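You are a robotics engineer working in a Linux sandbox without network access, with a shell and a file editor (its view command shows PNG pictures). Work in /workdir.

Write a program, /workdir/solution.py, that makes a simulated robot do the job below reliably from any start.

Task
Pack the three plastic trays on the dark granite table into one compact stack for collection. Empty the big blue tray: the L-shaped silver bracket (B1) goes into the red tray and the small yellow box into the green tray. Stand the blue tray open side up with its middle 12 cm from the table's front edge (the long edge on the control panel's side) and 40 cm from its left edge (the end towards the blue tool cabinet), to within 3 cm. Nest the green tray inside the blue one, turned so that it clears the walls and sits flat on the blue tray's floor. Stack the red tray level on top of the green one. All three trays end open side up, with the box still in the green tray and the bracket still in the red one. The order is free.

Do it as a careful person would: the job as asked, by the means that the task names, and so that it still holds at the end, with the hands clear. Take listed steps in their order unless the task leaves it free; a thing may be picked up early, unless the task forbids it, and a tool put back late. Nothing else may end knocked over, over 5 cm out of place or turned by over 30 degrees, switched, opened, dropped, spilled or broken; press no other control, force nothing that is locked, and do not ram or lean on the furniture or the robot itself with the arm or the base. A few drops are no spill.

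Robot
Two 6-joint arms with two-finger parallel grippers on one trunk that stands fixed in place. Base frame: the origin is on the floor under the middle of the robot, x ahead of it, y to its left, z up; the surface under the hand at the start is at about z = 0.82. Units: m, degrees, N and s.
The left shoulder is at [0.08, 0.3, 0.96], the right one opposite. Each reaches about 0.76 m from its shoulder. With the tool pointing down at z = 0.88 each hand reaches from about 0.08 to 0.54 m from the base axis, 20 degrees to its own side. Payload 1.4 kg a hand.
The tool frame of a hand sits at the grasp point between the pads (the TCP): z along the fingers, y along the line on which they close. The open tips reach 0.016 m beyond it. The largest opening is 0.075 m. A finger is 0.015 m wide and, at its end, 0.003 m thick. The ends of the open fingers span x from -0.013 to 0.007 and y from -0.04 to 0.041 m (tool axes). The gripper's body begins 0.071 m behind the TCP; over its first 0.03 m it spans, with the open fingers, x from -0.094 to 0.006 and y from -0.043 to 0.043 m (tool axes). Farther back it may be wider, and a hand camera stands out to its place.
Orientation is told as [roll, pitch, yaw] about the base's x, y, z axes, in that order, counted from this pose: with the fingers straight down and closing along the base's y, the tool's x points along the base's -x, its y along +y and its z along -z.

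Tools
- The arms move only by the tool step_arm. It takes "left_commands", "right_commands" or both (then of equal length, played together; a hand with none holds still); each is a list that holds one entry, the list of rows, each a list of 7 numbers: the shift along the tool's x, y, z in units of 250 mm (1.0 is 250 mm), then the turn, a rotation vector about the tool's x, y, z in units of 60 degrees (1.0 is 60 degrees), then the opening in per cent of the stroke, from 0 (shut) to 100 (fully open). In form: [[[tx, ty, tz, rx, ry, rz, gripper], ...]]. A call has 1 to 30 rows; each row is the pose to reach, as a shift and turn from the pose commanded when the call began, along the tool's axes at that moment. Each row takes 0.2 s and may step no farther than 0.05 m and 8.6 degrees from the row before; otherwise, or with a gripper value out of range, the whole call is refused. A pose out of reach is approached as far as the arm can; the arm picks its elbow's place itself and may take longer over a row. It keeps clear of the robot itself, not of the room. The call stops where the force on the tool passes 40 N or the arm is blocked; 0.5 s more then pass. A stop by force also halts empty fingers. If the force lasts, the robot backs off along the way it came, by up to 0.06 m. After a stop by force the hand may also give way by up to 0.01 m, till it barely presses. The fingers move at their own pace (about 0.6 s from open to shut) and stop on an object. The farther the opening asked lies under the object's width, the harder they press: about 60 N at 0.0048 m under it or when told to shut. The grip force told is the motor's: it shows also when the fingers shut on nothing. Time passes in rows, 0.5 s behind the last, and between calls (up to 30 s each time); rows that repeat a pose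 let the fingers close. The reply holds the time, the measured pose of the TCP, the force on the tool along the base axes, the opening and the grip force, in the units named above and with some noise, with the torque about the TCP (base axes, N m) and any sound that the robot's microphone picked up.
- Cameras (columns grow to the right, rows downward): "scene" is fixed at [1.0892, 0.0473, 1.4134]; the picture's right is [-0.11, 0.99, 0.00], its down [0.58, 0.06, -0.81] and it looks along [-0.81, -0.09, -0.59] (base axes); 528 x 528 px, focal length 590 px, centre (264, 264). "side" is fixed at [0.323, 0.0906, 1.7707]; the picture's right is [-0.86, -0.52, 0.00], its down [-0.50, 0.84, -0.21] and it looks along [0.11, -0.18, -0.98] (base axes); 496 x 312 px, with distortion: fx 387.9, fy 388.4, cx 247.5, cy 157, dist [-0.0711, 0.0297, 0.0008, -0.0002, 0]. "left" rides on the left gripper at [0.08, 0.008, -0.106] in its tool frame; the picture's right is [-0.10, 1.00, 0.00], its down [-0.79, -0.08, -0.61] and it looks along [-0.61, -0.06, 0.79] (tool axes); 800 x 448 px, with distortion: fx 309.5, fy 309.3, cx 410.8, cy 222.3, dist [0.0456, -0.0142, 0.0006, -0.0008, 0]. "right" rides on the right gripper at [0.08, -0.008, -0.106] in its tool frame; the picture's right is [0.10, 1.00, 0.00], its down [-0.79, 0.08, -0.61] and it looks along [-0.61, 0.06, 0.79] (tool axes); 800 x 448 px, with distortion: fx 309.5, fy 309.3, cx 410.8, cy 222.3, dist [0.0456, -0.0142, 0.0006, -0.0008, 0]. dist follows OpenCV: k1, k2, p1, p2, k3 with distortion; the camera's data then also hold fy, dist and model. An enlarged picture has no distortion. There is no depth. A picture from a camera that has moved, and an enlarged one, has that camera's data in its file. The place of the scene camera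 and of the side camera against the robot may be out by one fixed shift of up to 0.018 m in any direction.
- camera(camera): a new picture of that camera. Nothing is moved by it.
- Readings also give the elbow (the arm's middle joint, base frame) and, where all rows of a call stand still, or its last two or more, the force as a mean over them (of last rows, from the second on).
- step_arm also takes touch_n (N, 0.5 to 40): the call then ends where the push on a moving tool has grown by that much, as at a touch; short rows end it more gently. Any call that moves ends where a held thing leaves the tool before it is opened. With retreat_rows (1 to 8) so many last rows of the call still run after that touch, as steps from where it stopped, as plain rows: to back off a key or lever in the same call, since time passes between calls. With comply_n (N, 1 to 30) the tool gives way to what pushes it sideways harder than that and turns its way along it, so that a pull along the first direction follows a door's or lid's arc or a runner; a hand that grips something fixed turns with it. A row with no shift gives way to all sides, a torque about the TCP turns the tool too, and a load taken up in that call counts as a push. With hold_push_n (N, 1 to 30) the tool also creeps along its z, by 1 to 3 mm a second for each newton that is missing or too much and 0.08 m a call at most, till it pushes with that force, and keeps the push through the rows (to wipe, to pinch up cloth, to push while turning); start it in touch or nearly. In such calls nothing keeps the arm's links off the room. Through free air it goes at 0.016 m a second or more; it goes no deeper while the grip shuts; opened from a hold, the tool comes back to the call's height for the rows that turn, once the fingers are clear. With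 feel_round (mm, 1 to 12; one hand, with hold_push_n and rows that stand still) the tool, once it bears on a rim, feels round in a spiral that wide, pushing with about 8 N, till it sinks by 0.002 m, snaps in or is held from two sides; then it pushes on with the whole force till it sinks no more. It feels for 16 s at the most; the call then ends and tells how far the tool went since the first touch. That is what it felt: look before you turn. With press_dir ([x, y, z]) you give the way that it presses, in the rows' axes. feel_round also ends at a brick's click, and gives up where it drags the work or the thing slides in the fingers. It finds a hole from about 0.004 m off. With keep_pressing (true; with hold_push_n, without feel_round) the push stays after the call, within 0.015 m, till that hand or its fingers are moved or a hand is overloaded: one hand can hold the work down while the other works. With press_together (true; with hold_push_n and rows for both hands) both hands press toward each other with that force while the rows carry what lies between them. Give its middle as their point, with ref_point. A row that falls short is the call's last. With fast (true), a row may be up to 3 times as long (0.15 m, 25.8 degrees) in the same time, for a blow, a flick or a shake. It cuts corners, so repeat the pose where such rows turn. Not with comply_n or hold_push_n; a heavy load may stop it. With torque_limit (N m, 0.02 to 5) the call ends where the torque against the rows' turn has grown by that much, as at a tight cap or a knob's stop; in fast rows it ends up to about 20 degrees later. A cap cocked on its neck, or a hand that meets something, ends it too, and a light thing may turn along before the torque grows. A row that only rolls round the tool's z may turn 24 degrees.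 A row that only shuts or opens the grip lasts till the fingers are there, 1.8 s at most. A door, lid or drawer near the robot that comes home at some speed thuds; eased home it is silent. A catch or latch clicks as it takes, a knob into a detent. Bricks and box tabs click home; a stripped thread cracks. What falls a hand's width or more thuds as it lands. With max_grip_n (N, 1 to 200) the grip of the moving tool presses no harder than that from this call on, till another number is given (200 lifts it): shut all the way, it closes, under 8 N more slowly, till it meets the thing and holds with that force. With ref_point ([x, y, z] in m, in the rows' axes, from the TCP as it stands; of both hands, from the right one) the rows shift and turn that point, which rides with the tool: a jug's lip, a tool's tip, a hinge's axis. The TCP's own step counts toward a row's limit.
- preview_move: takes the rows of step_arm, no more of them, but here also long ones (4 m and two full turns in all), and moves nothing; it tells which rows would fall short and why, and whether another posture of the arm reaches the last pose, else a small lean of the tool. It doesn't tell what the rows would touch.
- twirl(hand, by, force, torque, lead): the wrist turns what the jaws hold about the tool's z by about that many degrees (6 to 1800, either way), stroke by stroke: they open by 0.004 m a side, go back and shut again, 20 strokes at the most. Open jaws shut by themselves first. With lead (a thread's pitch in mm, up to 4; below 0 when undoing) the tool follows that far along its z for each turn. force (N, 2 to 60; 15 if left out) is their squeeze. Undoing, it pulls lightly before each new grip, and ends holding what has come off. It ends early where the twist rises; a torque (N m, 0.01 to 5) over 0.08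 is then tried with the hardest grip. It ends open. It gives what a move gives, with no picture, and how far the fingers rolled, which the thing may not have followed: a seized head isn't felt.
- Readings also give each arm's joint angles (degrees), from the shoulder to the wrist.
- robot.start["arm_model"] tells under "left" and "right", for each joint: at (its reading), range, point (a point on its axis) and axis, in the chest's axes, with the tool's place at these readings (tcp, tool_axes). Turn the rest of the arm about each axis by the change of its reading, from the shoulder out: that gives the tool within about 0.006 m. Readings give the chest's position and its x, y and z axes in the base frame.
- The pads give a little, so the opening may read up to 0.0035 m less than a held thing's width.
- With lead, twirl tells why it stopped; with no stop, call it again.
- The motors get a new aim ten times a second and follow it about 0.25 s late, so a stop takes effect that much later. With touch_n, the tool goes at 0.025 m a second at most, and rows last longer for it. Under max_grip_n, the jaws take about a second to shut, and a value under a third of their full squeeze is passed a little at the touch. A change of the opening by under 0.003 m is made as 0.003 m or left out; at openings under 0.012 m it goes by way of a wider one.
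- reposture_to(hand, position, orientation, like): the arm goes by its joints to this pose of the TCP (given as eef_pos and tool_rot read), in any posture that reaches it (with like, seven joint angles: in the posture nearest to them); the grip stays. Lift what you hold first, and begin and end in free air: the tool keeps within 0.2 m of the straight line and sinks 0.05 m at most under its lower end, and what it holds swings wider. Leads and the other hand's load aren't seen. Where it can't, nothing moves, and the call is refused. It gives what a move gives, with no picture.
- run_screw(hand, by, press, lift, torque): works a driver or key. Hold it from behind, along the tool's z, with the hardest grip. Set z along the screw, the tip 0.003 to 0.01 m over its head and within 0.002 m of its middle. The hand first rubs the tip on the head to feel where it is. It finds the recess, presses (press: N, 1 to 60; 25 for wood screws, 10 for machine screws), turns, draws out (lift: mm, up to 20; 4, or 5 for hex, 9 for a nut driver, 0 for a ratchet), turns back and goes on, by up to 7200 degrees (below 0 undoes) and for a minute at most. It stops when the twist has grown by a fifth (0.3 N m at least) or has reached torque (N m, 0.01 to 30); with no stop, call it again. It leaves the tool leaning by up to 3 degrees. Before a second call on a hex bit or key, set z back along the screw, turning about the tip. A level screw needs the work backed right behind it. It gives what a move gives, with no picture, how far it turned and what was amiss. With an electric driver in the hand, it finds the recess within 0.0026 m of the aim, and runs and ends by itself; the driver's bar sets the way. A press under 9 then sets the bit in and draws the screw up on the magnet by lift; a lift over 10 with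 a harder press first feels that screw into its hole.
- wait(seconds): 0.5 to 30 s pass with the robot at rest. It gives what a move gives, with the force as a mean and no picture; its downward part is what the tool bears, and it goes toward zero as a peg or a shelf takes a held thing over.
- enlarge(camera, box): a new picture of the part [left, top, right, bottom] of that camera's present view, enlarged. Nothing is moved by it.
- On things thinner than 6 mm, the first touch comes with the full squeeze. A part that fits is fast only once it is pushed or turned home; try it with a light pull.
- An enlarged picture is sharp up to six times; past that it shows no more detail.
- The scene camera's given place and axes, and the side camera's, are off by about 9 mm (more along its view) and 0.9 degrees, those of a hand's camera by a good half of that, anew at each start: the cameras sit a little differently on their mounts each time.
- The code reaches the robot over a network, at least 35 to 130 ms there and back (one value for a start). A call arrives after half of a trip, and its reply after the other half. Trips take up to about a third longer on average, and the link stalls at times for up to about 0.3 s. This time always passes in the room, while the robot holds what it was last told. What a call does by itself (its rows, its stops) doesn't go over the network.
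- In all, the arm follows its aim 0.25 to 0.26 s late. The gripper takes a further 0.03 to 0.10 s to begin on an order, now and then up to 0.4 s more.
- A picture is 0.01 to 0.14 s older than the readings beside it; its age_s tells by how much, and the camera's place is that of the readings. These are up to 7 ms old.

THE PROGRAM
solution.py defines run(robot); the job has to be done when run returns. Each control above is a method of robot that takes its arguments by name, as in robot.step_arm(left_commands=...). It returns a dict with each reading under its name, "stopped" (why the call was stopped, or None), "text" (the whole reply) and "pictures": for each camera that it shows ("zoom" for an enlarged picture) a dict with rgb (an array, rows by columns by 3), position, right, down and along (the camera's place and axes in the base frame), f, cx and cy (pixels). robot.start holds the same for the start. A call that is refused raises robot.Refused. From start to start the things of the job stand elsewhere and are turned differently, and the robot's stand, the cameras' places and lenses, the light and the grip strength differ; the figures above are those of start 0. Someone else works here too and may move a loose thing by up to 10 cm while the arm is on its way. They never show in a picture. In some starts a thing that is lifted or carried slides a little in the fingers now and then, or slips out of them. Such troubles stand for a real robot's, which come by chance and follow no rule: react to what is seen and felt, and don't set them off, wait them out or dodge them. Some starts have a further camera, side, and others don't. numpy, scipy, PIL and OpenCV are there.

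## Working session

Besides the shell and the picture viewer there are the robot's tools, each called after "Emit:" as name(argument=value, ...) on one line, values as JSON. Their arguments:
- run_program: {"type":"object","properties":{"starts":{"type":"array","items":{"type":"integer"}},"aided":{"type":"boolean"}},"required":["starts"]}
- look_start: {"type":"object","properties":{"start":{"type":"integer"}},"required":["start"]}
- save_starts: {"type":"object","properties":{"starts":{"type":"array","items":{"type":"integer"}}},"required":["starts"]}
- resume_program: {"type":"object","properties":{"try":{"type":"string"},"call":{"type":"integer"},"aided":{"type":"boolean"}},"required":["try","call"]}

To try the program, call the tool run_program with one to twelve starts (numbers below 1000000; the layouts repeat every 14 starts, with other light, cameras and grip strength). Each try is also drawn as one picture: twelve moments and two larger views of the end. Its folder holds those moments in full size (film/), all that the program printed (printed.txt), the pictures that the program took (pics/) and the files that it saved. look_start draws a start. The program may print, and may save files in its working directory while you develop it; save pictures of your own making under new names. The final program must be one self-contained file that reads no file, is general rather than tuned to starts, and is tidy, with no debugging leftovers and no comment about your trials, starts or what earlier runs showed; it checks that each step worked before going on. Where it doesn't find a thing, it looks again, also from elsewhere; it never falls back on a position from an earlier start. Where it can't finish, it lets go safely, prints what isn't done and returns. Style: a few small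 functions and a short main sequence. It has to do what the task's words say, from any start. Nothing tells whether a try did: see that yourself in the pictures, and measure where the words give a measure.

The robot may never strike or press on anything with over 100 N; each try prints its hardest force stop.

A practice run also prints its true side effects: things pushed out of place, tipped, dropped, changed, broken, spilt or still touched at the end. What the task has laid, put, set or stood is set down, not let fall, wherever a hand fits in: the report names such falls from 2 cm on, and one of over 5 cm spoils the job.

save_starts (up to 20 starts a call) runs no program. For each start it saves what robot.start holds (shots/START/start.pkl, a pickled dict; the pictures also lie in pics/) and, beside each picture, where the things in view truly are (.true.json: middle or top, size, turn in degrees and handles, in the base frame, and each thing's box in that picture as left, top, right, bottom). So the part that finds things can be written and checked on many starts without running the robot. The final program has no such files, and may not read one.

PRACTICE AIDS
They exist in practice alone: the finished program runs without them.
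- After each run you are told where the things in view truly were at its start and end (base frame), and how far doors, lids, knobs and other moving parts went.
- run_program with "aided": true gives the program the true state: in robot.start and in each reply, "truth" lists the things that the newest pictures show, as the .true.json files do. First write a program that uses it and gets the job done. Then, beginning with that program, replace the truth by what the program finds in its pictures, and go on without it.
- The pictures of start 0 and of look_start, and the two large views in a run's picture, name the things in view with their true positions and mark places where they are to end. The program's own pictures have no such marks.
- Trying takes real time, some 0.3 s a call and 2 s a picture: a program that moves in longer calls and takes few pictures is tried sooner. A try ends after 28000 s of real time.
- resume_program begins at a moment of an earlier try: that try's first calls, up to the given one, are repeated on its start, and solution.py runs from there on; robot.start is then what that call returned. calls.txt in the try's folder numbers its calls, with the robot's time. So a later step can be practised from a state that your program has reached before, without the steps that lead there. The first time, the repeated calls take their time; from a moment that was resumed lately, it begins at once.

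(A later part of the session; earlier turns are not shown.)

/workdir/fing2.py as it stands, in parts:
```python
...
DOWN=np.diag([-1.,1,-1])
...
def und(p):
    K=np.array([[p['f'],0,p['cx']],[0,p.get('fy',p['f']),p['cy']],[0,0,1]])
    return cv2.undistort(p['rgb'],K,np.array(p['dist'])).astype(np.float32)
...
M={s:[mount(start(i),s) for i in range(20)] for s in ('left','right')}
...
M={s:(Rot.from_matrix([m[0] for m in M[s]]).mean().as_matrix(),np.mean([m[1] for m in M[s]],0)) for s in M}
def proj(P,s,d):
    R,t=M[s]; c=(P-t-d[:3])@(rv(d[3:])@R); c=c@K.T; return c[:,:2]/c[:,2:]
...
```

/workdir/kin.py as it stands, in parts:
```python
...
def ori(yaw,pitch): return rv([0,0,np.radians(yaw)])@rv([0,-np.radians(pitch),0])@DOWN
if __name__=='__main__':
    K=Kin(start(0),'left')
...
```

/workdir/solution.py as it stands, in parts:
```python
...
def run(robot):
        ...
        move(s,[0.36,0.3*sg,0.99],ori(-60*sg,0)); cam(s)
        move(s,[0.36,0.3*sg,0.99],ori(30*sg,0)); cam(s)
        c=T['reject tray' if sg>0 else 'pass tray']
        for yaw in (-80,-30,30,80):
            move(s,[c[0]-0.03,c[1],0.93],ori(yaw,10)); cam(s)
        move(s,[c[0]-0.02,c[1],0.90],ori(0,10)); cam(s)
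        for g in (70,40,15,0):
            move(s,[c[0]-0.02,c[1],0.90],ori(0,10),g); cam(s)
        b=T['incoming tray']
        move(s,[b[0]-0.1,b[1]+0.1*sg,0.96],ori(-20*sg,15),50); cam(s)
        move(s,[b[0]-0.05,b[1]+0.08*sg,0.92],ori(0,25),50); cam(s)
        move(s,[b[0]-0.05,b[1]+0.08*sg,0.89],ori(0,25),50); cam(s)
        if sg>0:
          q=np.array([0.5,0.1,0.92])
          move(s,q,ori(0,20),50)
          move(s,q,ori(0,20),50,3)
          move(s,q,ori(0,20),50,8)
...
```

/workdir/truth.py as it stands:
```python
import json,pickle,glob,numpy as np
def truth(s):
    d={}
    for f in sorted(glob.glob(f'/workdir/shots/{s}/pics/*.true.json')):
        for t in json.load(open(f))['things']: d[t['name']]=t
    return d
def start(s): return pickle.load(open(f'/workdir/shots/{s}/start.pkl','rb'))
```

```bash
cd /workdir; cat > fing3.py <<'E'
exec(open('fing2.py').read().split('# rough start')[0])
import sys
views=[] # camid, side, gap, gradient images
def grads(im):
    g=[cv2.GaussianBlur(np.log(i+20),(0,0),0.8) for i in im]
    return g
cams=[]
for st in (0,6,10):
    L=pickle.load(open(f'runs/003_start{st}/log.pkl','rb'))
    for s in ('left','right'):
        cams.append((st,s))
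        E=[e for e in L if e[0]=='cam '+s]
        for gap in (0.075,0.053,0.038,0.03):
            es=[e for e in E if abs(e[2][s+'_finger_gap']-gap)<0.002]
            views.append((len(cams)-1,s,es[0][2][s+'_finger_gap'],np.mean([und(e[1]['pictures'][s]) for e in es],0),len(es)))
        e=E[0]; R=Rot.from_euler('xyz',e[2][s+'_tool_rot'],degrees=True).as_matrix()@DOWN
        print(st,s,np.mean([ (Rot.from_euler('xyz',e[2][s+'_tool_rot'],degrees=True).as_matrix()@DOWN).T@(e[1]['pictures'][s]['position']-np.array(e[2][s+'_eef_pos'])) for e in E],0).round(4))
for st in range(20):
    if st in (0,6,10): continue
    for s in ('left','right'):
        cams.append((st,s)); views.append((len(cams)-1,s,start(st)[s+'_finger_gap'],und(start(st)['pictures'][s]),1))
G=[]
for v in views:
    g=cv2.GaussianBlur(np.log(v[3]+20),(0,0),0.9); G.append((cv2.Sobel(g,-1,1,0)/8,cv2.Sobel(g,-1,0,1)/8))
ZI=np.array([0.016,0.013,0.003,-0.012,-0.028]); ZO=np.array([0.016,0.006,-0.005,-0.025,-0.045])
m0=np.r_[[-0.004,-0.011,-0.024,-0.04,-0.056],[0,-0.003,-0.005,-0.003,-0.002],[0.003,0.0055,0.0085,0.015,0.0215]]
def lines(m,gap):
    I=np.c_[m[:5],np.full(5,gap/2),ZI]; O=np.c_[m[5:10],gap/2+m[10:15],ZO]
    T=np.array([I[0],O[0]])
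    A=[];D=[]
    for sg in (1,-1):
        for P,n in ((I,5),(O,5),(T,2)):
            P=P*[1,sg,1]
            for a,b in zip(P[:-1],P[1:]):
                for t in (np.arange(n)+.5)/n: A.append(a+(b-a)*t); D.append((b-a)/np.linalg.norm(b-a))
    return np.array(A),np.array(D)
def pn(m,d,v):
    A,D=lines(m,v[2]); uv=proj(A,v[1],d); t=proj(A+1e-4*D,v[1],d)-uv; t/=np.linalg.norm(t,axis=1)[:,None]
    return uv,np.c_[t[:,1],-t[:,0]]
def resp(i,uv,n):
    sh=uv.shape[:-1]; u=uv.reshape(-1,1,2).astype(np.float32)
    out=[]
    for k in range(0,len(u),30000):
        out.append(np.stack([cv2.remap(g,u[k:k+30000],None,cv2.INTER_LINEAR)[:,0] for g in G[i]],-1))
    g=np.concatenate(out).reshape(*sh,3,2)
    return np.sqrt(((g*n[...,None,:]).sum(-1)**2).mean(-1))
ds=np.zeros((len(cams),6))
for c in range(len(cams)):
    i=[k for k,v in enumerate(views) if v[0]==c][0]; v=views[i]; best=(0,)
    R=M[v[1]][0]
    for dz in np.arange(-0.02,0.03,0.002):
        uv,n=pn(m0,np.r_[R[:,2]*dz,0,0,0],v)
        uvx,_=pn(m0,np.r_[R[:,2]*dz+R[:,0]*.001,0,0,0],v); uvy,_=pn(m0,np.r_[R[:,2]*dz+R[:,1]*.001,0,0,0],v)
        g=np.stack(np.meshgrid(np.arange(-14,14.1,.7),np.arange(-14,14.1,.7)),-1).reshape(-1,2)
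        U=uv+g[:,0,None,None]*(uvx-uv)+g[:,1,None,None]*(uvy-uv)
        sc=np.minimum(resp(i,U,n),0.08).mean(1); k=sc.argmax()
        if sc[k]>best[0]: best=(sc[k],R@np.r_[g[k]*.001,dz])
    ds[c,:3]=best[1]
m=m0.copy()
for it,rng in enumerate((5,4,3,2,2)):
    obs=[]
    for i,v in enumerate(views):
        uv,n=pn(m,ds[v[0]],v); o=np.arange(-rng,rng+.01,.2)
        r=resp(i,uv[:,None]+o[None,:,None]*n[:,None],n[:,None]); k=r.argmax(1)
        obs.append((uv+o[k][:,None]*n,n,np.clip(r.max(1)/0.08,0,1)*(k>0)*(k<len(o)-1)*min(2,v[4]**.5)))
    def f(x):
        m=x[:15]; d=x[15:].reshape(-1,6); A={}
        r=[]
        for v,o in zip(views,obs):
            if v[2] not in A: A[v[2]]=lines(m,v[2])[0]
            e=((proj(A[v[2]],v[1],d[v[0]])-o[0])*o[1]).sum(1); r.append(o[2]*e/np.sqrt(1+e*e/1.0))
        return np.r_[np.concatenate(r),(d/[.005,.005,.005,.008,.008,.008]).ravel()*.5,(m-m0)/0.02]
    r=least_squares(f,np.r_[m,ds.ravel()],x_scale=0.002,max_nfev=8); m=r.x[:15]; ds=r.x[15:].reshape(-1,6)
    print(it,r.cost,(m*1000).round(1))
dc=np.array([np.r_[M[s][0].T@d[:3]*1000,np.degrees(M[s][0].T@d[3:])] for (st,s),d in zip(cams,ds)])
print('mean',dc.mean(0).round(2),'std',dc.std(0).round(2),'max',np.abs(dc).max(0).round(1)); print(dc[:6].round(1)); print('left',dc[::2].mean(0).round(1),'right',dc[1::2].mean(0).round(1))
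pickle.dump((m,ds,cams),open('fing.pkl','wb'))
E
time python3 fing3.py
```

```text
left [0.64243196 0.50181635 0.37510336] [ 0.07937162  0.00772402 -0.10536694] [0.04775779 0.06429875 0.07474485]
right [0.59588875 0.60503945 0.13345529] [ 0.07944444 -0.00780089 -0.10620041] [0.07853653 0.06596493 0.06507573]
0 left [ 0.0794  0.0072 -0.1052]
0 right [ 0.0791 -0.0084 -0.106 ]
6 left [ 0.0796  0.0082 -0.1052]
6 right [ 0.0795 -0.0072 -0.1063]
10 left [ 0.0802  0.0073 -0.1053]
10 right [ 0.08   -0.0085 -0.1063]
0 482.7204854165269 [  5.4  -8.2 -15.6 -24.2 -36.1   6.3   7.3   4.1   6.7   6.4   2.3   4.
   7.7  12.9  21.7]
1 523.9888719537361 [  5.3  -6.5 -15.5 -25.4 -35.3   6.3   6.7   4.2   7.1   6.6   2.5   4.2
   7.6  12.3  21.4]
2 520.7595868685293 [  5.   -6.4 -15.4 -25.3 -35.3   6.    6.8   4.2   7.1   6.5   2.5   4.
   7.5  12.2  21.4]
3 463.68564052071787 [  5.   -6.4 -15.4 -25.3 -35.5   6.    6.7   4.3   7.1   6.4   2.5   4.1
   7.5  12.1  21.5]
4 463.97722829764604 [  5.   -6.4 -15.3 -25.3 -35.5   6.    6.7   4.4   7.1   6.4   2.5   4.1
   7.4  12.1  21.5]
mean [ 0.25 -0.4   1.44 -0.09  0.05  0.04] std [2.71 3.21 6.67 0.24 0.33 0.37] max [ 7.3  8.6 13.8  0.7  0.7  0.8]
[[-3.  -3.7  8.   0.2  0.2 -0.3]
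 [ 3.1  5.4  6.8  0.6 -0.  -0.4]
 [ 0.3 -1.1  9.1  0.3 -0.5  0.3]
 [ 0.8 -2.2 10.  -0.1  0.4  0.6]
 [-0.2  0.8 -1.8  0.3  0.1  0.6]
 [-0.6 -3.4 10.1 -0.2  0.5 -0.1]]
left [ 0.9 -0.3  0.3 -0.  -0.2  0.1] right [-0.5 -0.5  2.5 -0.1  0.3 -0. ]
real	1m5.355s
user	1m13.314s
sys	0m1.032s
```

```bash
cd /workdir; cat > col.py <<'E'
import pickle,cv2,numpy as np
from truth import *
def feats(rgb):
    im=cv2.GaussianBlur(rgb.astype(np.float32),(0,0),0.8)
    s=im[::4,::4].reshape(-1,3); g=s[(np.ptp(s,axis=1)<0.25*s.max(1))&(s.max(1)<235)&(s.max(1)>50)]
    w=np.median(g/g.mean(1,keepdims=True),0); im/=w
    r,g,b=cv2.split(im); v=im.max(2)+40
    return [(r-np.maximum(g,b))/v,(g-np.maximum(r,b))/v,np.minimum(b-r,3*(b-g))/v,(np.minimum(r,g)-b)/v],w
L=pickle.load(open('runs/003_start6/log.pkl','rb'))
imr=[e[1]['pictures']['right']['rgb'] for e in L if e[0]=='cam right']
L=pickle.load(open('runs/003_start10/log.pkl','rb'))
iml=[e[1]['pictures']['left']['rgb'] for e in L if e[0]=='cam left']
imr2=[e[1]['pictures']['right']['rgb'] for e in L if e[0]=='cam right']
rows=[]
for im in (imr[-1],iml[-1],imr2[-1],imr2[8]):
    f,w=feats(im); print(w)
    cm=lambda x:cv2.applyColorMap((np.clip(x/0.6,0,1)*255).astype(np.uint8),cv2.COLORMAP_JET)
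    rows.append(np.hstack([cv2.resize(x,(533,299),interpolation=cv2.INTER_AREA) for x in (im[:,:,::-1],cm(f[2]),cm(np.maximum(np.maximum(f[0],f[1]),f[3])))]))
cv2.imwrite('m.png',np.vstack(rows))
E
python3 col.py
```

```text
[0.9841014 0.9863839 1.0279198]
[0.99986714 0.99192524 1.0072622 ]
[1.0206187  0.98480237 0.99084055]
[1.0147318 0.9843031 0.9993296]
```

View /workdir/m.png

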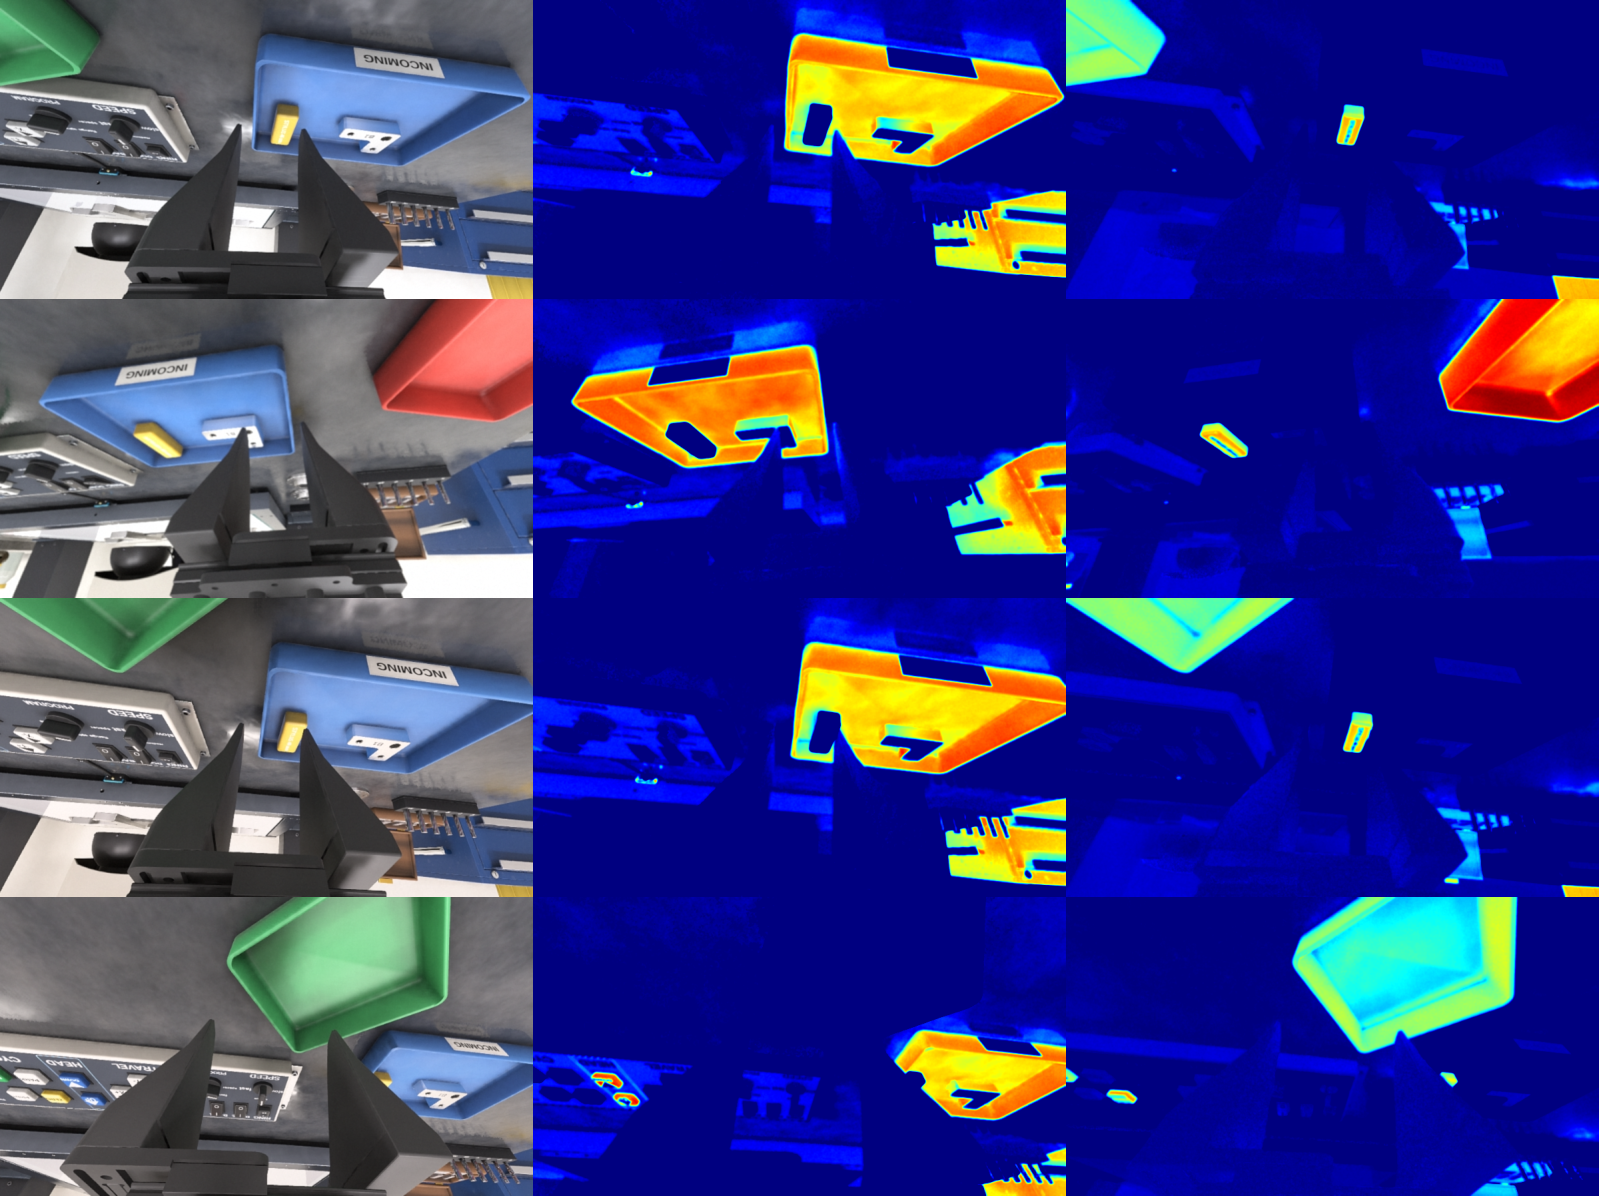

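```bash
cd /workdir; python3 -c "
import pickle,numpy as np
for st,n,s in ((0,'reject tray','left'),(10,'pass tray','right')):
    L=pickle.load(open(f'runs/003_start{st}/log.pkl','rb')); last=None
    for e in L:
        if e[0]=='cam '+s:
            t=[x for x in e[1]['truth'] if x['name']==n]
            c=t[0]['centre'] if t else None
            if c!=last: print(st,e[2]['time'],e[2][s+'_eef_pos'],c,'prev pos',pp if last else None)
            last=c; pp=e[2][s+'_eef_pos']
    print([ 'truth' in e[1] and len(e[1]['truth']) for e in L[:8]])
"; ls runs/003_start6/film
```

```text
0 1.4 [0.3583, 0.3002, 0.965] [0.486, 0.229, 0.837] prev pos None
0 25.9 [0.467, 0.2315, 0.9054] [0.541, 0.245, 0.837] prev pos [0.4554, 0.228, 0.9299]
[16, 16, 16, 16, 16, 16, 16, 16]
10 57.8 [0.3588, -0.3013, 0.9652] [0.466, -0.184, 0.837] prev pos None
10 79.4 [0.446, -0.181, 0.9047] [0.426, -0.138, 0.837] prev pos [0.4388, -0.1854, 0.9298]
[16, 16, 16, 16, 16, 16, 16, 16]
00_0s.png
01_14s.png
02_19s.png
03_31s.png
04_37s.png
05_48s.png
06_54s.png
07_65s.png
08_70s.png
09_82s.png
10_88s.png
11_92s.png
```

View /workdir/runs/003_start6/film.png

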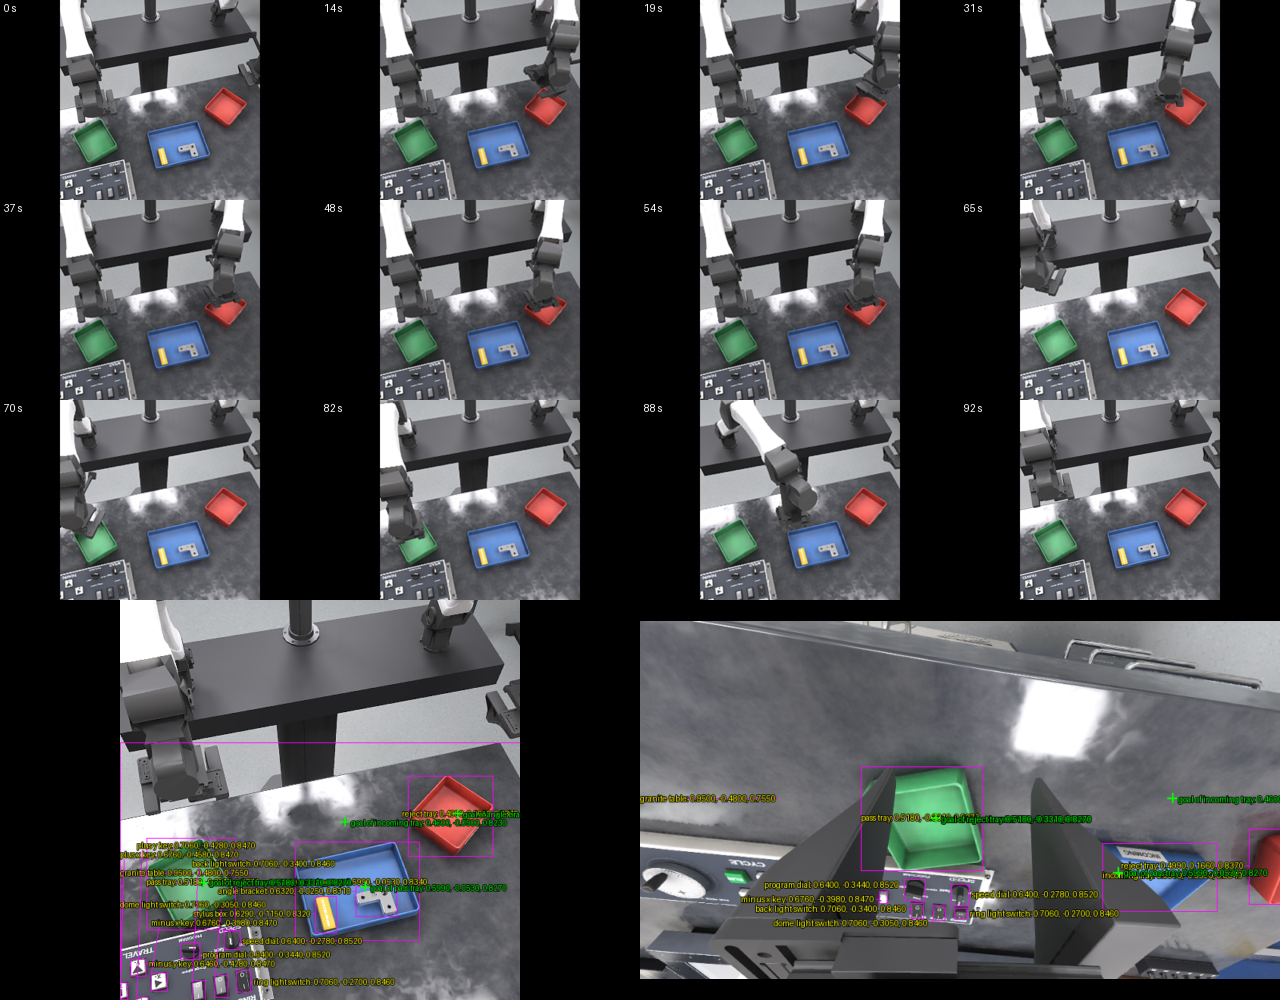

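```bash
mkdir -p /workdir/src; cd /workdir/src; cat > a_geometry.py <<'E'
"""Packs the three trays into one stack: blue at its place, green nested in it, red on top.

Lengths are in metres and angles in radians. A pose is a 4 x 4 matrix in the base frame.
The pose of a thing is that of the middle of its underside, with x along its long side.
"""
import itertools

import cv2
import numpy as np
from scipy.spatial.transform import Rotation

DEG = np.pi / 180
FROM_FRONT, FROM_LEFT = 0.12, 0.40       # the blue tray's place on the table
TABLE_Z = 0.82
WALL, FLOOR = 0.003, 0.004               # thickness of a tray's walls and floor
TOOL_DOWN = np.diag([-1.0, 1.0, -1.0])

# One finger in the tool frame, with y counted outward from its pad.
FINGER_INNER = np.array([[5, 0, 16], [-6.4, 0, 13], [-15.4, 0, 3], [-25.3, 0, -12], [-35.5, 0, -28]]) / 1000
FINGER_OUTER = np.array([[6, 2.5, 16], [6.7, 4.1, 6], [5, 7.4, -5], [7, 12.1, -25], [6.4, 21.5, -45]]) / 1000
FINGER_ROOT = np.array([[7, 27, -66], [-60, 0, -66], [-60, 27, -66]]) / 1000


class Unfinished(Exception):
    """The job cannot be carried on."""


# ---------------------------------------------------------------- poses

def turn(vector):
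    return cv2.Rodrigues(np.asarray(vector, float))[0]


def pose_at(position, rotation=np.eye(3)):
    pose = np.eye(4)
    pose[:3, :3], pose[:3, 3] = rotation, position
    return pose


def level_pose(position, yaw=0.0):
    return pose_at(position, turn([0, 0, yaw]))


def raised(pose, height):
    return pose_at([0, 0, height]) @ pose


def transform(pose, points):
    return points @ pose[:3, :3].T + pose[:3, 3]


def local(pose, points):
    return (points - pose[:3, 3]) @ pose[:3, :3]


def nudged(pose, step):
    """The pose shifted by step[:3] and turned about its own origin by step[3:]."""
    return pose_at(pose[:3, 3] + step[:3], turn(step[3:]) @ pose[:3, :3])


def difference(pose, origin):
    """The step that nudges origin onto pose."""
    rotation = Rotation.from_matrix(pose[:3, :3] @ origin[:3, :3].T)
    return np.r_[pose[:3, 3] - origin[:3, 3], rotation.as_rotvec()]


def yaw_of(pose):
    return np.arctan2(pose[1, 0], pose[0, 0])


def tilt_of(pose):
    return np.arccos(np.clip(pose[2, 2], -1, 1))


def apart(a, b):
    """Level distance between two poses."""
    return np.linalg.norm(a[:2, 3] - b[:2, 3])


def doubt(across, height, tilt, yaw):
    """Standard deviations of a pose, from millimetres and degrees."""
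    return np.r_[np.array([across, across, height]) / 1000, np.array([tilt, tilt, yaw]) * DEG]


E
cat > b_vision.py <<'E'
# ---------------------------------------------------------------- things

class Thing:
    """A prism with rounded corners, told from its surroundings by its colour."""

    def __init__(self, name, size, radius, colour, is_tray):
        self.name, self.size, self.colour, self.is_tray = name, np.array(size), colour, is_tray
        angles = (np.arange(4)[:, None] * 90 + np.linspace(0, 90, 4)) * DEG
        middles = (self.size[:2] / 2 - radius) * np.array([[1, 1], [-1, 1], [-1, -1], [1, -1]])
        ring = (middles[:, None] + radius * np.stack([np.cos(angles), np.sin(angles)], -1)).reshape(-1, 2)
        self.skin = np.vstack([np.c_[along(ring, 0.02, True), np.full(len(along(ring, 0.02, True)), z)]
                               for z in (0, self.size[2])])
        self.pose = None
        self.doubt = doubt(500, 2, 1, 500)

    def hides(self, eye, points):
        """Which of the points a wall or the floor of this tray hides from the eye."""
        eye = local(self.pose, eye)
        rays = local(self.pose, points) - eye + 1e-9
        half = self.size[:2] / 2
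        low, high = (np.r_[-half, 0] - eye) / rays, (np.r_[half, self.size[2]] - eye) / rays
        enters, leaves = np.minimum(low, high), np.maximum(low, high).min(1)
        first = enters.max(1)
        from_above = (enters.argmax(1) == 2) & (rays[:, 2] < 0)
        return (first < leaves) & (first > 0) & (np.where(from_above, leaves, first) < 0.99)


def along(corners, spacing, closed=False):
    """Points on the line through the corners, at most spacing apart."""
    ends = np.roll(corners, -1, 0) if closed else corners[1:]
    return np.vstack([np.linspace(a, b, int(np.linalg.norm(b - a) / spacing) + 1, endpoint=False)
                      for a, b in zip(corners, ends)])


# ---------------------------------------------------------------- pictures

class View:
    """An undistorted picture. The camera sits at mount on a carrier whose pose may be refined."""

    def __init__(self, picture, pose, mount=np.eye(4), pose_doubt=None):
        self.pose, self.mount, self.doubt = pose, mount, pose_doubt
        self.focal = np.array([picture["f"], picture.get("fy", picture["f"])])
        self.centre = np.array([picture["cx"], picture["cy"]])
        image = np.asarray(picture["rgb"], np.float32)
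        self.open = np.ones(image.shape[:2], np.float32)
        if "dist" in picture:
            lens = np.vstack([np.c_[np.diag(self.focal), self.centre], [0, 0, 1]])
            image, self.open = (cv2.undistort(part, lens, np.asarray(picture["dist"], float))
                                for part in (image, self.open))
        self.open = cv2.erode(self.open, np.ones((3, 3)), borderValue=0)
        self.image = white_balanced(cv2.GaussianBlur(image, (0, 0), 0.8))
        r, g, b = cv2.split(self.image)
        light = self.image.max(2) + 40
        # Each map passes 1 where a pixel has that colour.
        self.colours = {"red": (r - np.maximum(g, b)) / light / 0.25,
                        "green": (g - np.maximum(r, b)) / light / 0.14,
                        "blue": np.minimum(b - r, 3 * (b - g)) / light / 0.25,
                        "yellow": (np.minimum(r, g) - b) / light / 0.18}

    @property
    def camera(self):
        return self.pose @ self.mount

    def pixels(self, points):
        inside = local(self.camera, points)
        return inside[..., :2] / np.maximum(inside[..., 2:], 1e-3) * self.focal + self.centre

    def on_plane(self, pixels, z):
        """Where the pixels' rays meet the level plane at height z; far away if they never do."""
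        rays = np.c_[(pixels - self.centre) / self.focal, np.ones(len(pixels))] @ self.camera[:3, :3].T
        eye = self.camera[:3, 3]
        return eye + rays * ((z - eye[2]) / np.minimum(rays[:, 2:], -1e-3))

    def cover(self, points):
        """Marks the convex hull of the points as blocking the view."""
        hull = cv2.convexHull(self.pixels(points).round().astype(np.int32))
        cv2.fillConvexPoly(self.open, hull, 0)
        cv2.polylines(self.open, [hull], True, 0, 7)

    def shows(self, points, trays):
        visible = sample(self.open, self.pixels(points)) > 0.99
        for tray in trays:
            visible &= ~tray.hides(self.camera[:3, 3], points)
        return visible


def white_balanced(image):
    some = image[::4, ::4].reshape(-1, 3)
    light = some.max(1)
    grey = some[(np.ptp(some, axis=1) < 0.25 * light) & (light > 50) & (light < 235)]
    return image / np.median(grey / grey.mean(1, keepdims=True), 0) if len(grey) else image


def sample(image, pixels):
    """The image's values at the pixels; zero outside it."""
    rows = np.clip(pixels, -9, 9999).astype(np.float32).reshape(len(pixels), -1, 2)
    return cv2.remap(image, rows, None, cv2.INTER_LINEAR).reshape(pixels.shape[:-1] + image.shape[2:])


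def camera_pose(picture):
    return pose_at(picture["position"], np.c_[picture["right"], picture["down"], picture["along"]])


# ---------------------------------------------------------------- fitting outlines

def outline(view, thing, trays):
    """The visible points of the thing's silhouette, and its outward normals in the picture."""
    skin = transform(thing.pose, thing.skin)
    skin = skin[local(view.camera, skin)[:, 2] > 0.02]
    if len(skin) < 8:
        return np.zeros((0, 3)), np.zeros((0, 2))
    hull = cv2.convexHull(view.pixels(skin).astype(np.float32), returnPoints=False).ravel()
    points = along(skin[hull], thing.size[0] / 40, True)
    step = view.pixels(np.roll(points, -1, 0)) - view.pixels(points)
    normals = step[:, ::-1] * [1, -1] / (np.linalg.norm(step, axis=1, keepdims=True) + 1e-9)
    points = (points + np.roll(points, -1, 0)) / 2
    keep = view.shows(points, [tray for tray in trays if tray is not thing])
    return points[keep], normals[keep]


def edge_gaps(view, thing, points, normals, reach):
    """How many pixels out along each normal the thing's colour ends; NaN where it doesn't."""
    if not len(points):
        return np.zeros(0)
    offsets = np.arange(-reach - 3, reach + 4)
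    pixels = view.pixels(points)[:, None] + offsets[:, None] * normals[:, None]
    colour, free = sample(view.colours[thing.colour], pixels), sample(view.open, pixels) > 0.99
    ends = (colour[:, 3:-4] > 1) & (colour[:, 4:-3] <= 1) & free[:, 1:-6] & free[:, 6:-1]
    window = ends.shape[1] + 2 - ends[:, ::-1].argmax(1)[:, None] + np.arange(-2, 3)
    fall = np.take_along_axis(np.maximum(-np.diff(colour), 0), window, 1) ** 2 + 1e-9
    return np.where(ends.any(1), (fall * (offsets[window] + 0.5)).sum(1) / fall.sum(1), np.nan)


def agreement(view, thing, trays):
    """The share of the thing's visible outline that the picture bears out, and the count of such points."""
    gaps = edge_gaps(view, thing, *outline(view, thing, trays), 3)
    count = np.sum(np.abs(gaps) < 1.5)
    return count / max(len(gaps), 1), count


def outline_equations(view, thing, trays, reach):
    """Weighted gaps in pixels, and how a step of the thing or of the camera's carrier closes them."""
    points, normals = outline(view, thing, trays)
    gaps = edge_gaps(view, thing, points, normals, reach)
    points, normals, gaps = (part[np.isfinite(gaps)] for part in (points, normals, gaps))
    inside = local(view.camera, points)
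    slope = normals * view.focal / inside[:, 2:]
    slope = np.c_[slope, -(slope * inside[:, :2]).sum(1) / inside[:, 2]] @ view.camera[:3, :3].T
    scale = max(reach / 3, 1)
    weight = (1 / (1 + (gaps / scale) ** 2) / np.sqrt(scale))[:, None]
    by_thing, by_view = (np.c_[slope, np.cross(points - body.pose[:3, 3], slope)] for body in (thing, view))
    return weight[:, 0] * gaps, weight * by_thing, -weight * by_view


def fit(sightings, priors, trays, reaches):
    """Moves the things and views in priors, {body: (pose, doubt)}, till the outlines match the pictures."""
    slot = {body: slice(6 * i, 6 * i + 6) for i, body in enumerate(priors)}
    for reach in reaches:
        rows = [np.diag(np.concatenate([1 / spread for _, spread in priors.values()]))]
        gaps = [difference(pose, body.pose) / spread for body, (pose, spread) in priors.items()]
        for view, thing in sightings:
            gap, by_thing, by_view = outline_equations(view, thing, trays, reach)
            rows.append(np.zeros((len(gap), 6 * len(priors))))
            gaps.append(gap)
            for body, block in ((thing, by_thing), (view, by_view)):
                if body in slot:
                    rows[-1][:, slot[body]] = block
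        step = np.linalg.lstsq(np.vstack(rows), np.concatenate(gaps), rcond=None)[0]
        for body in priors:
            body.pose = nudged(body.pose, step[slot[body]])


E
cd ..; cat > t1.py <<'E'
import pickle,sys
exec(open('src/a_geometry.py').read()+open('src/b_vision.py').read())
from scipy.spatial.transform import Rotation as Rot
m,ds,cams=pickle.load(open('fing.pkl','rb'))
NAMES={'blue':'incoming tray','green':'pass tray','red':'reject tray','yellow':'stylus box'}
def things(r=0.008):
    return {'blue':Thing('blue',(.19,.135,.028),r,'blue',True),'green':Thing('green',(.125,.11,.035),r,'green',True),'red':Thing('red',(.125,.11,.035),r,'red',True),'yellow':Thing('box',(.06,.022,.016),.002,'yellow',False)}
def tpose(t): return level_pose([*t['centre'][:2],t['foot_top_z'][0]],t['yaw']*DEG)
def tool(r,s): return pose_at(r[s+'_eef_pos'],Rot.from_euler('xyz',r[s+'_tool_rot'],degrees=True).as_matrix()@TOOL_DOWN)
def handview(e,s,d):
    p=e[1]['pictures'][s]; T=tool(e[2],s); M=np.linalg.inv(T)@camera_pose(p)
    v=View(p,T,nudged(M,d)); gap=e[2][s+'_finger_gap']
    for sg in (1,-1):
        for P in (np.vstack([FINGER_INNER[:4],FINGER_OUTER[:3]]),np.vstack([FINGER_INNER[2:],FINGER_OUTER[2:],FINGER_ROOT])):
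            v.cover(transform(T,(P+[0,gap/2,0])*[1,sg,1]))
    v.cover(transform(T,np.array([[.007,-.08,-.057],[.007,.08,-.057],[.007,.08,-.1],[.007,-.08,-.1]])))
    return v
def draw(v,T,trays):
    im=np.clip(v.image*(0.6+0.4*v.open[...,None]),0,255).astype(np.uint8).copy()
    for t in T:
        P,n=outline(v,t,trays); g=edge_gaps(v,t,P,n,3)
        for u,x in zip(v.pixels(P),g): cv2.circle(im,tuple((u*16).round().astype(int)),16,(255,255,0) if abs(x)<1.5 else (255,0,255),-1,cv2.LINE_AA,4)
    return im
if __name__=='__main__':
  ims=[];DATA=[]
  for st in (0,6,10):
    L=pickle.load(open(f'runs/003_start{st}/log.pkl','rb')); T=things(); trays=[T[k] for k in ('blue','green','red')]
    tr={t['name']:t for t in L[0][1]['truth']}
    for e in L:
        if e[0] not in('cam left','cam right'): continue
        s=e[0][4:]; tr.update({t['name']:t for t in e[1]['truth']})
        for k in T: T[k].pose=tpose(tr[NAMES[k]])
        v=handview(e,s,ds[cams.index((st,s))]); p0=v.pose
        pri={v:(p0,doubt(10,10,4,4))}; pri.update({t:(t.pose,doubt(1,.5,.2,.5)) for t in T.values()})
        fit([(v,t) for t in trays],pri,trays,(40,40,30,20,12,8,5,3,3,3))
        d=difference(v.pose,p0); DATA.append((st,s,e[2][s+'_joint angles'],p0,v.pose))
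        if st==int(sys.argv[1]): print(st,s,(d[:3]*1000).round(1),(d[3:]/DEG).round(1),'tool',(p0[:3,:3].T@d[3:]/DEG).round(1),['%.2f/%d'%agreement(v,t,trays) for t in T.values()]); ims.append(draw(v,T.values(),trays))
  pickle.dump(DATA,open('err.pkl','wb'))
  a=[ims[i] for i in (1,7,15,31)]
  cv2.imwrite('m.png',np.vstack([np.hstack(a[:2]),np.hstack(a[2:])])[:,:,::-1])
E
time python3 t1.py 6
```

```text
6 left [-0.2  2.9 -1.8] [ 1.2  1.3 -2. ] tool [-1.2  1.3  2. ] ['0.69/45', '0.00/0', '0.96/109', '0.42/11']
6 left [-2.7  2.1 -1.9] [ 1.7  0.5 -1.3] tool [-1.5  1.   1.3] ['0.00/0', '0.72/38', '0.94/112', '0.00/0']
6 left [ 1.8  6.4 10.3] [ 2.6  2.1 -1.7] tool [0.5 3.3 1.7] ['0.62/8', '0.00/0', '1.00/111', '0.00/0']
6 left [-4.5  3.2 -1.9] [ 0.9  1.3 -1.6] tool [-1.4  0.7  1.6] ['0.89/54', '0.00/0', '0.99/151', '0.00/0']
6 left [ 0.4  1.3 -1.8] [ 3.   0.4 -1.2] tool [0.  3.  1.2] ['0.66/40', '0.00/0', '0.85/120', '0.83/25']
6 left [-1.8  3.1 -1.9] [ 2.2  0.4 -1.6] tool [-1.4  1.5  1.9] ['0.86/54', '0.81/54', '0.92/160', '0.41/11']
6 left [-4.5 -0.9 -2.3] [ 3.   0.  -1.1] tool [-2.4 -1.4  1.6] ['0.87/72', '0.00/0', '0.88/149', '0.00/0']
6 left [-3.1  0.1 -1.3] [ 1.6  0.4 -1.7] tool [-0.4 -1.5  1.8] ['0.00/0', '0.00/0', '0.92/137', '0.00/0']
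6 left [-1.4  4.6 -0.9] [ 2.2  1.  -1.3] tool [-2.   1.   1.7] ['0.82/70', '0.00/0', '0.92/146', '0.62/83']
6 left [-1.4  4.9 -0.7] [ 2.2  1.  -1.3] tool [-1.9  1.   1.7] ['0.85/83', '0.00/0', '0.89/143', '0.61/82']
6 left [-1.6  5.1 -0.6] [ 2.1  1.  -1.3] tool [-1.9  1.   1.7] ['0.87/100', '0.00/0', '0.91/139', '0.60/81']
6 left [-1.9  5.  -0.9] [ 2.2  1.  -1.3] tool [-1.9  0.9  1.7] ['0.87/120', '0.00/0', '0.91/134', '0.63/85']
6 left [-1.7  5.1 -0.6] [ 2.2  0.9 -1.3] tool [-1.9  0.9  1.7] ['0.88/122', '0.00/0', '0.90/132', '0.64/86']
6 left [ -9.6   9.5 -15.9] [ 3.9  2.4 -0.9] tool [-2.6  3.5  1.8] ['0.80/103', '0.95/105', '0.98/90', '0.47/42']
6 left [-3.7  4.9 -3.3] [ 2.8  0.6 -0.9] tool [-2.1  0.5  2. ] ['0.87/119', '0.00/0', '1.00/66', '0.49/66']
6 left [-1.   3.8 -1.4] [ 2.6  0.4 -1.1] tool [-1.9  0.3  2.1] ['0.87/108', '0.00/0', '0.98/65', '0.50/67']
6 right [-3.5 -1.  -4.3] [-1.8 -2.   2.4] tool [ 1.9 -2.  -2.4] ['0.65/28', '0.98/135', '0.99/68', '0.00/0']
6 right [-1.8 -1.   0.8] [-1.9 -1.   2.2] tool [ 2.1 -0.3 -2.2] ['0.95/40', '0.97/123', '0.87/40', '0.69/43']
6 right [-2.4 -3.8 -3.2] [-1.3 -2.3  2.9] tool [ 2.6 -0.1 -2.9] ['0.56/23', '0.93/171', '0.00/0', '0.00/0']
6 right [-5.6 -0.7 -2. ] [-1.9 -1.3  2.7] tool [ 1.  -2.1 -2.7] ['0.84/86', '0.99/138', '0.00/0', '0.54/72']
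6 right [-1.2  5.7  0.5] [-3.2  0.9  2.5] tool [ 1.  -2.9 -2.7] ['0.00/0', '0.92/165', '0.00/0', '0.00/0']
6 right [-2.5 -1.2  1. ] [-2.3 -0.2  2.1] tool [ 1.5 -1.4 -2.4] ['0.70/32', '0.88/151', '0.00/0', '0.21/15']
6 right [-0.1 -3.8  0.5] [-1.9 -0.6  2.3] tool [ 1.5  0.4 -2.6] ['0.67/48', '0.96/158', '0.97/90', '0.73/19']
6 right [ 2.8 -0.1  1.2] [-1.9 -0.3  3.4] tool [ 0.   1.9 -3.5] ['0.72/38', '0.90/120', '0.00/0', '0.19/4']
6 right [-2.1 -1.1  0.7] [-1.8 -0.7  2.6] tool [ 1.3 -0.6 -2.9] ['0.90/75', '0.85/134', '0.00/0', '0.27/15']
6 right [-2.1 -1.3  0.7] [-1.9 -0.9  2.5] tool [ 1.4 -0.9 -2.8] ['0.90/92', '0.86/133', '0.00/0', '0.51/39']
6 right [-2.1 -1.4  0.8] [-1.9 -0.8  2.6] tool [ 1.4 -0.8 -2.9] ['0.89/100', '0.90/139', '0.00/0', '0.52/40']
6 right [-2.2 -1.7  0.6] [-1.8 -0.6  2.6] tool [ 1.3 -0.5 -2.8] ['0.89/95', '0.91/142', '0.00/0', '0.51/39']
6 right [-2.3 -2.1  0.6] [-1.8 -0.7  2.5] tool [ 1.3 -0.7 -2.8] ['0.91/97', '0.89/140', '0.00/0', '0.48/37']
6 right [-1.5 -1.9  0.9] [-1.9 -1.8  2.2] tool [ 1.7 -1.1 -2.8] ['0.83/93', '0.84/54', '1.00/148', '0.34/46']
6 right [-3.5  1.   2.5] [-2.7 -1.8  1.6] tool [ 1.8 -1.8 -2.6] ['0.86/128', '0.89/47', '0.00/0', '0.66/89']
6 right [-3.1  0.9  2. ] [-2.6 -1.5  1.7] tool [ 1.6 -1.5 -2.7] ['0.86/127', '0.78/39', '0.00/0', '0.54/73']
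real	0m5.439s
user	0m8.380s
sys	0m0.303s
```

View /workdir/m.png

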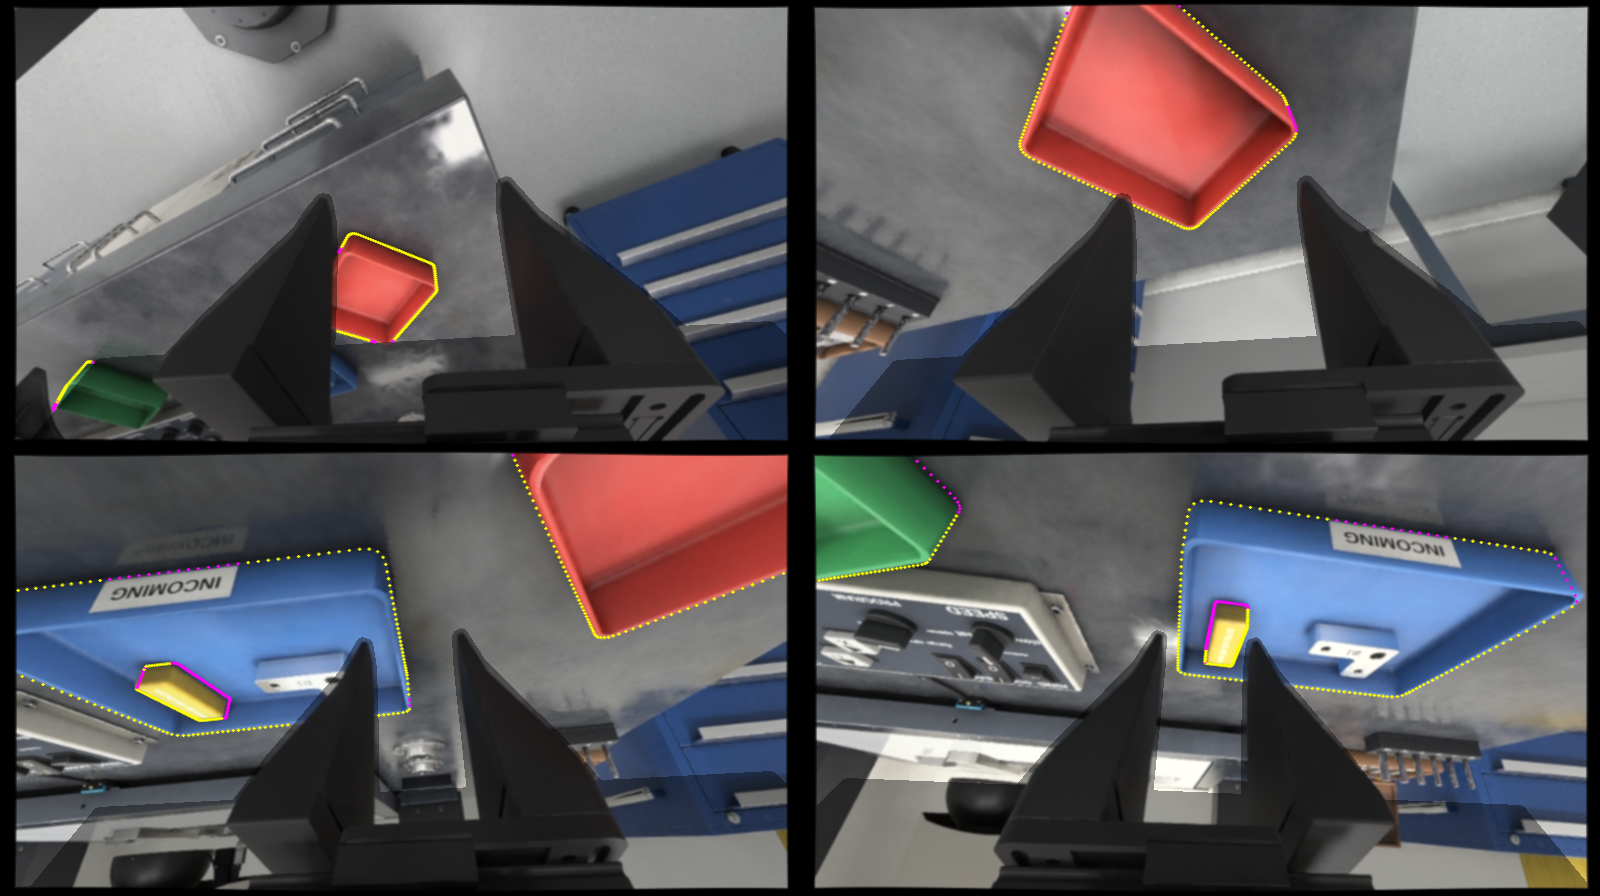

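```bash
cd /workdir; cat > t2.py <<'E'
exec(open('t1.py').read().split("if __name__")[0])
from scipy.optimize import minimize
def ring(l,w,r,z):
    angles=(np.arange(4)[:,None]*90+np.linspace(0,90,4))*DEG
    mid=(np.array([l,w])/2-r)*np.array([[1,1],[-1,1],[-1,-1],[1,-1]])
    g=along((mid[:,None]+r*np.stack([np.cos(angles),np.sin(angles)],-1)).reshape(-1,2),0.02,True)
    return np.c_[g,np.full(len(g),z)]
S=[]
for st in (0,6,10):
    L=pickle.load(open(f'runs/003_start{st}/log.pkl','rb')); T=things(); trays=[T[k] for k in ('blue','green','red')]
    tr={t['name']:t for t in L[0][1]['truth']}
    for i,e in enumerate([e for e in L if e[0] in('cam left','cam right')]):
        s=e[0][4:]; tr.update({t['name']:t for t in e[1]['truth']})
        if i%16 not in (3,4,5,6,7,8,13,14,15): continue
        for k in T: T[k].pose=tpose(tr[NAMES[k]])
        v=handview(e,s,ds[cams.index((st,s))]); p0=v.pose
        pri={v:(p0,doubt(10,10,4,4))}; pri.update({t:(t.pose,doubt(1,.5,.2,.5)) for t in T.values()})
        fit([(v,t) for t in trays],pri,trays,(40,40,30,20,12,8,5,3,3,3))
        for k,t in T.items():
            if agreement(v,t,trays)[1]>(100 if t.is_tray else 50): S.append((k,v,t.pose.copy(),T['blue'].pose.copy()))
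T=things()
for keys in (('green','red'),('blue',),('yellow',)):
    sub=[s for s in S if s[0] in keys][:24]
    def cost(x,show=False):
        r,ins,ch,top=x/1000; c=[]; sh=[]
        for k,v,p,pb in sub:
            t=T[k]; l,w,h=t.size; t.pose=p; T['blue'].pose=pb if k!='blue' else p; tr=[T['blue']] if k=='yellow' else []
            t.skin=np.vstack([ring(l-2*top,w-2*top,r,h),ring(l,w,r,h-abs(top)),ring(l-2*ins,w-2*ins,r,abs(ch)),ring(l-2*ins-2*ch,w-2*ins-2*ch,r,0)])
            fit([(v,t)],{t:(p,doubt(10,10,4,4) if t.is_tray else doubt(10,1,.3,4))},tr,(4,3,3))
            g=edge_gaps(v,t,*outline(v,t,tr),3); g=g[np.isfinite(g)]; c.append(np.mean(np.minimum(g*g,2))); sh.append(difference(t.pose,p)[2]*1000)
        if show: print('   dz',np.mean(sh).round(2))
        return np.mean(c)
    x0=np.array([8,0.,0.,0.] if keys!=('yellow',) else [2,0,0,0.])
    print(keys,len(sub),cost(x0,True))
    r=minimize(cost,x0,method='Nelder-Mead',options=dict(maxfev=90,initial_simplex=np.vstack([x0,x0+np.diag([1.5,1,1,.7])]))); print(r.x.round(2),cost(r.x,True))
# bracket orthophotos
out=[]
for k,v,p,pb in [s for s in S if s[0]=='blue'][::2][:8]:
    g=np.stack(np.meshgrid(np.arange(-100,100)*.0004,np.arange(-100,100)*.0004),-1)
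    P=transform(pb,np.dstack([g+[-0.028,0.033],np.full((200,200),0.019)]))
    im=np.clip(sample(v.image,v.pixels(P)),0,255).astype(np.uint8); im=cv2.resize(im,None,fx=2,fy=2); im[::50]=0; im[:,::50]=0; out.append(im)
out+= [out[0]*0]*(8-len(out))
cv2.imwrite('m.png',np.vstack([np.hstack(out[:4]),np.hstack(out[4:])])[:,:,::-1])
E
time python3 t2.py
```

```text
   dz -0.06
('green', 'red') 24 0.25834096957640307
   dz 2.68
[8.26 0.63 2.13 2.  ] 0.12010240196382134
   dz -0.18
('blue',) 14 0.20319926011315656
   dz 0.42
[8.3  0.63 0.57 0.4 ] 0.16368324471488166
   dz -1.11
('yellow',) 20 0.4781811935037349
   dz 0.68
[ 1.67  0.9  -0.1   2.2 ] 0.19267448251915087
real	0m21.840s
user	0m23.385s
sys	0m0.641s
```

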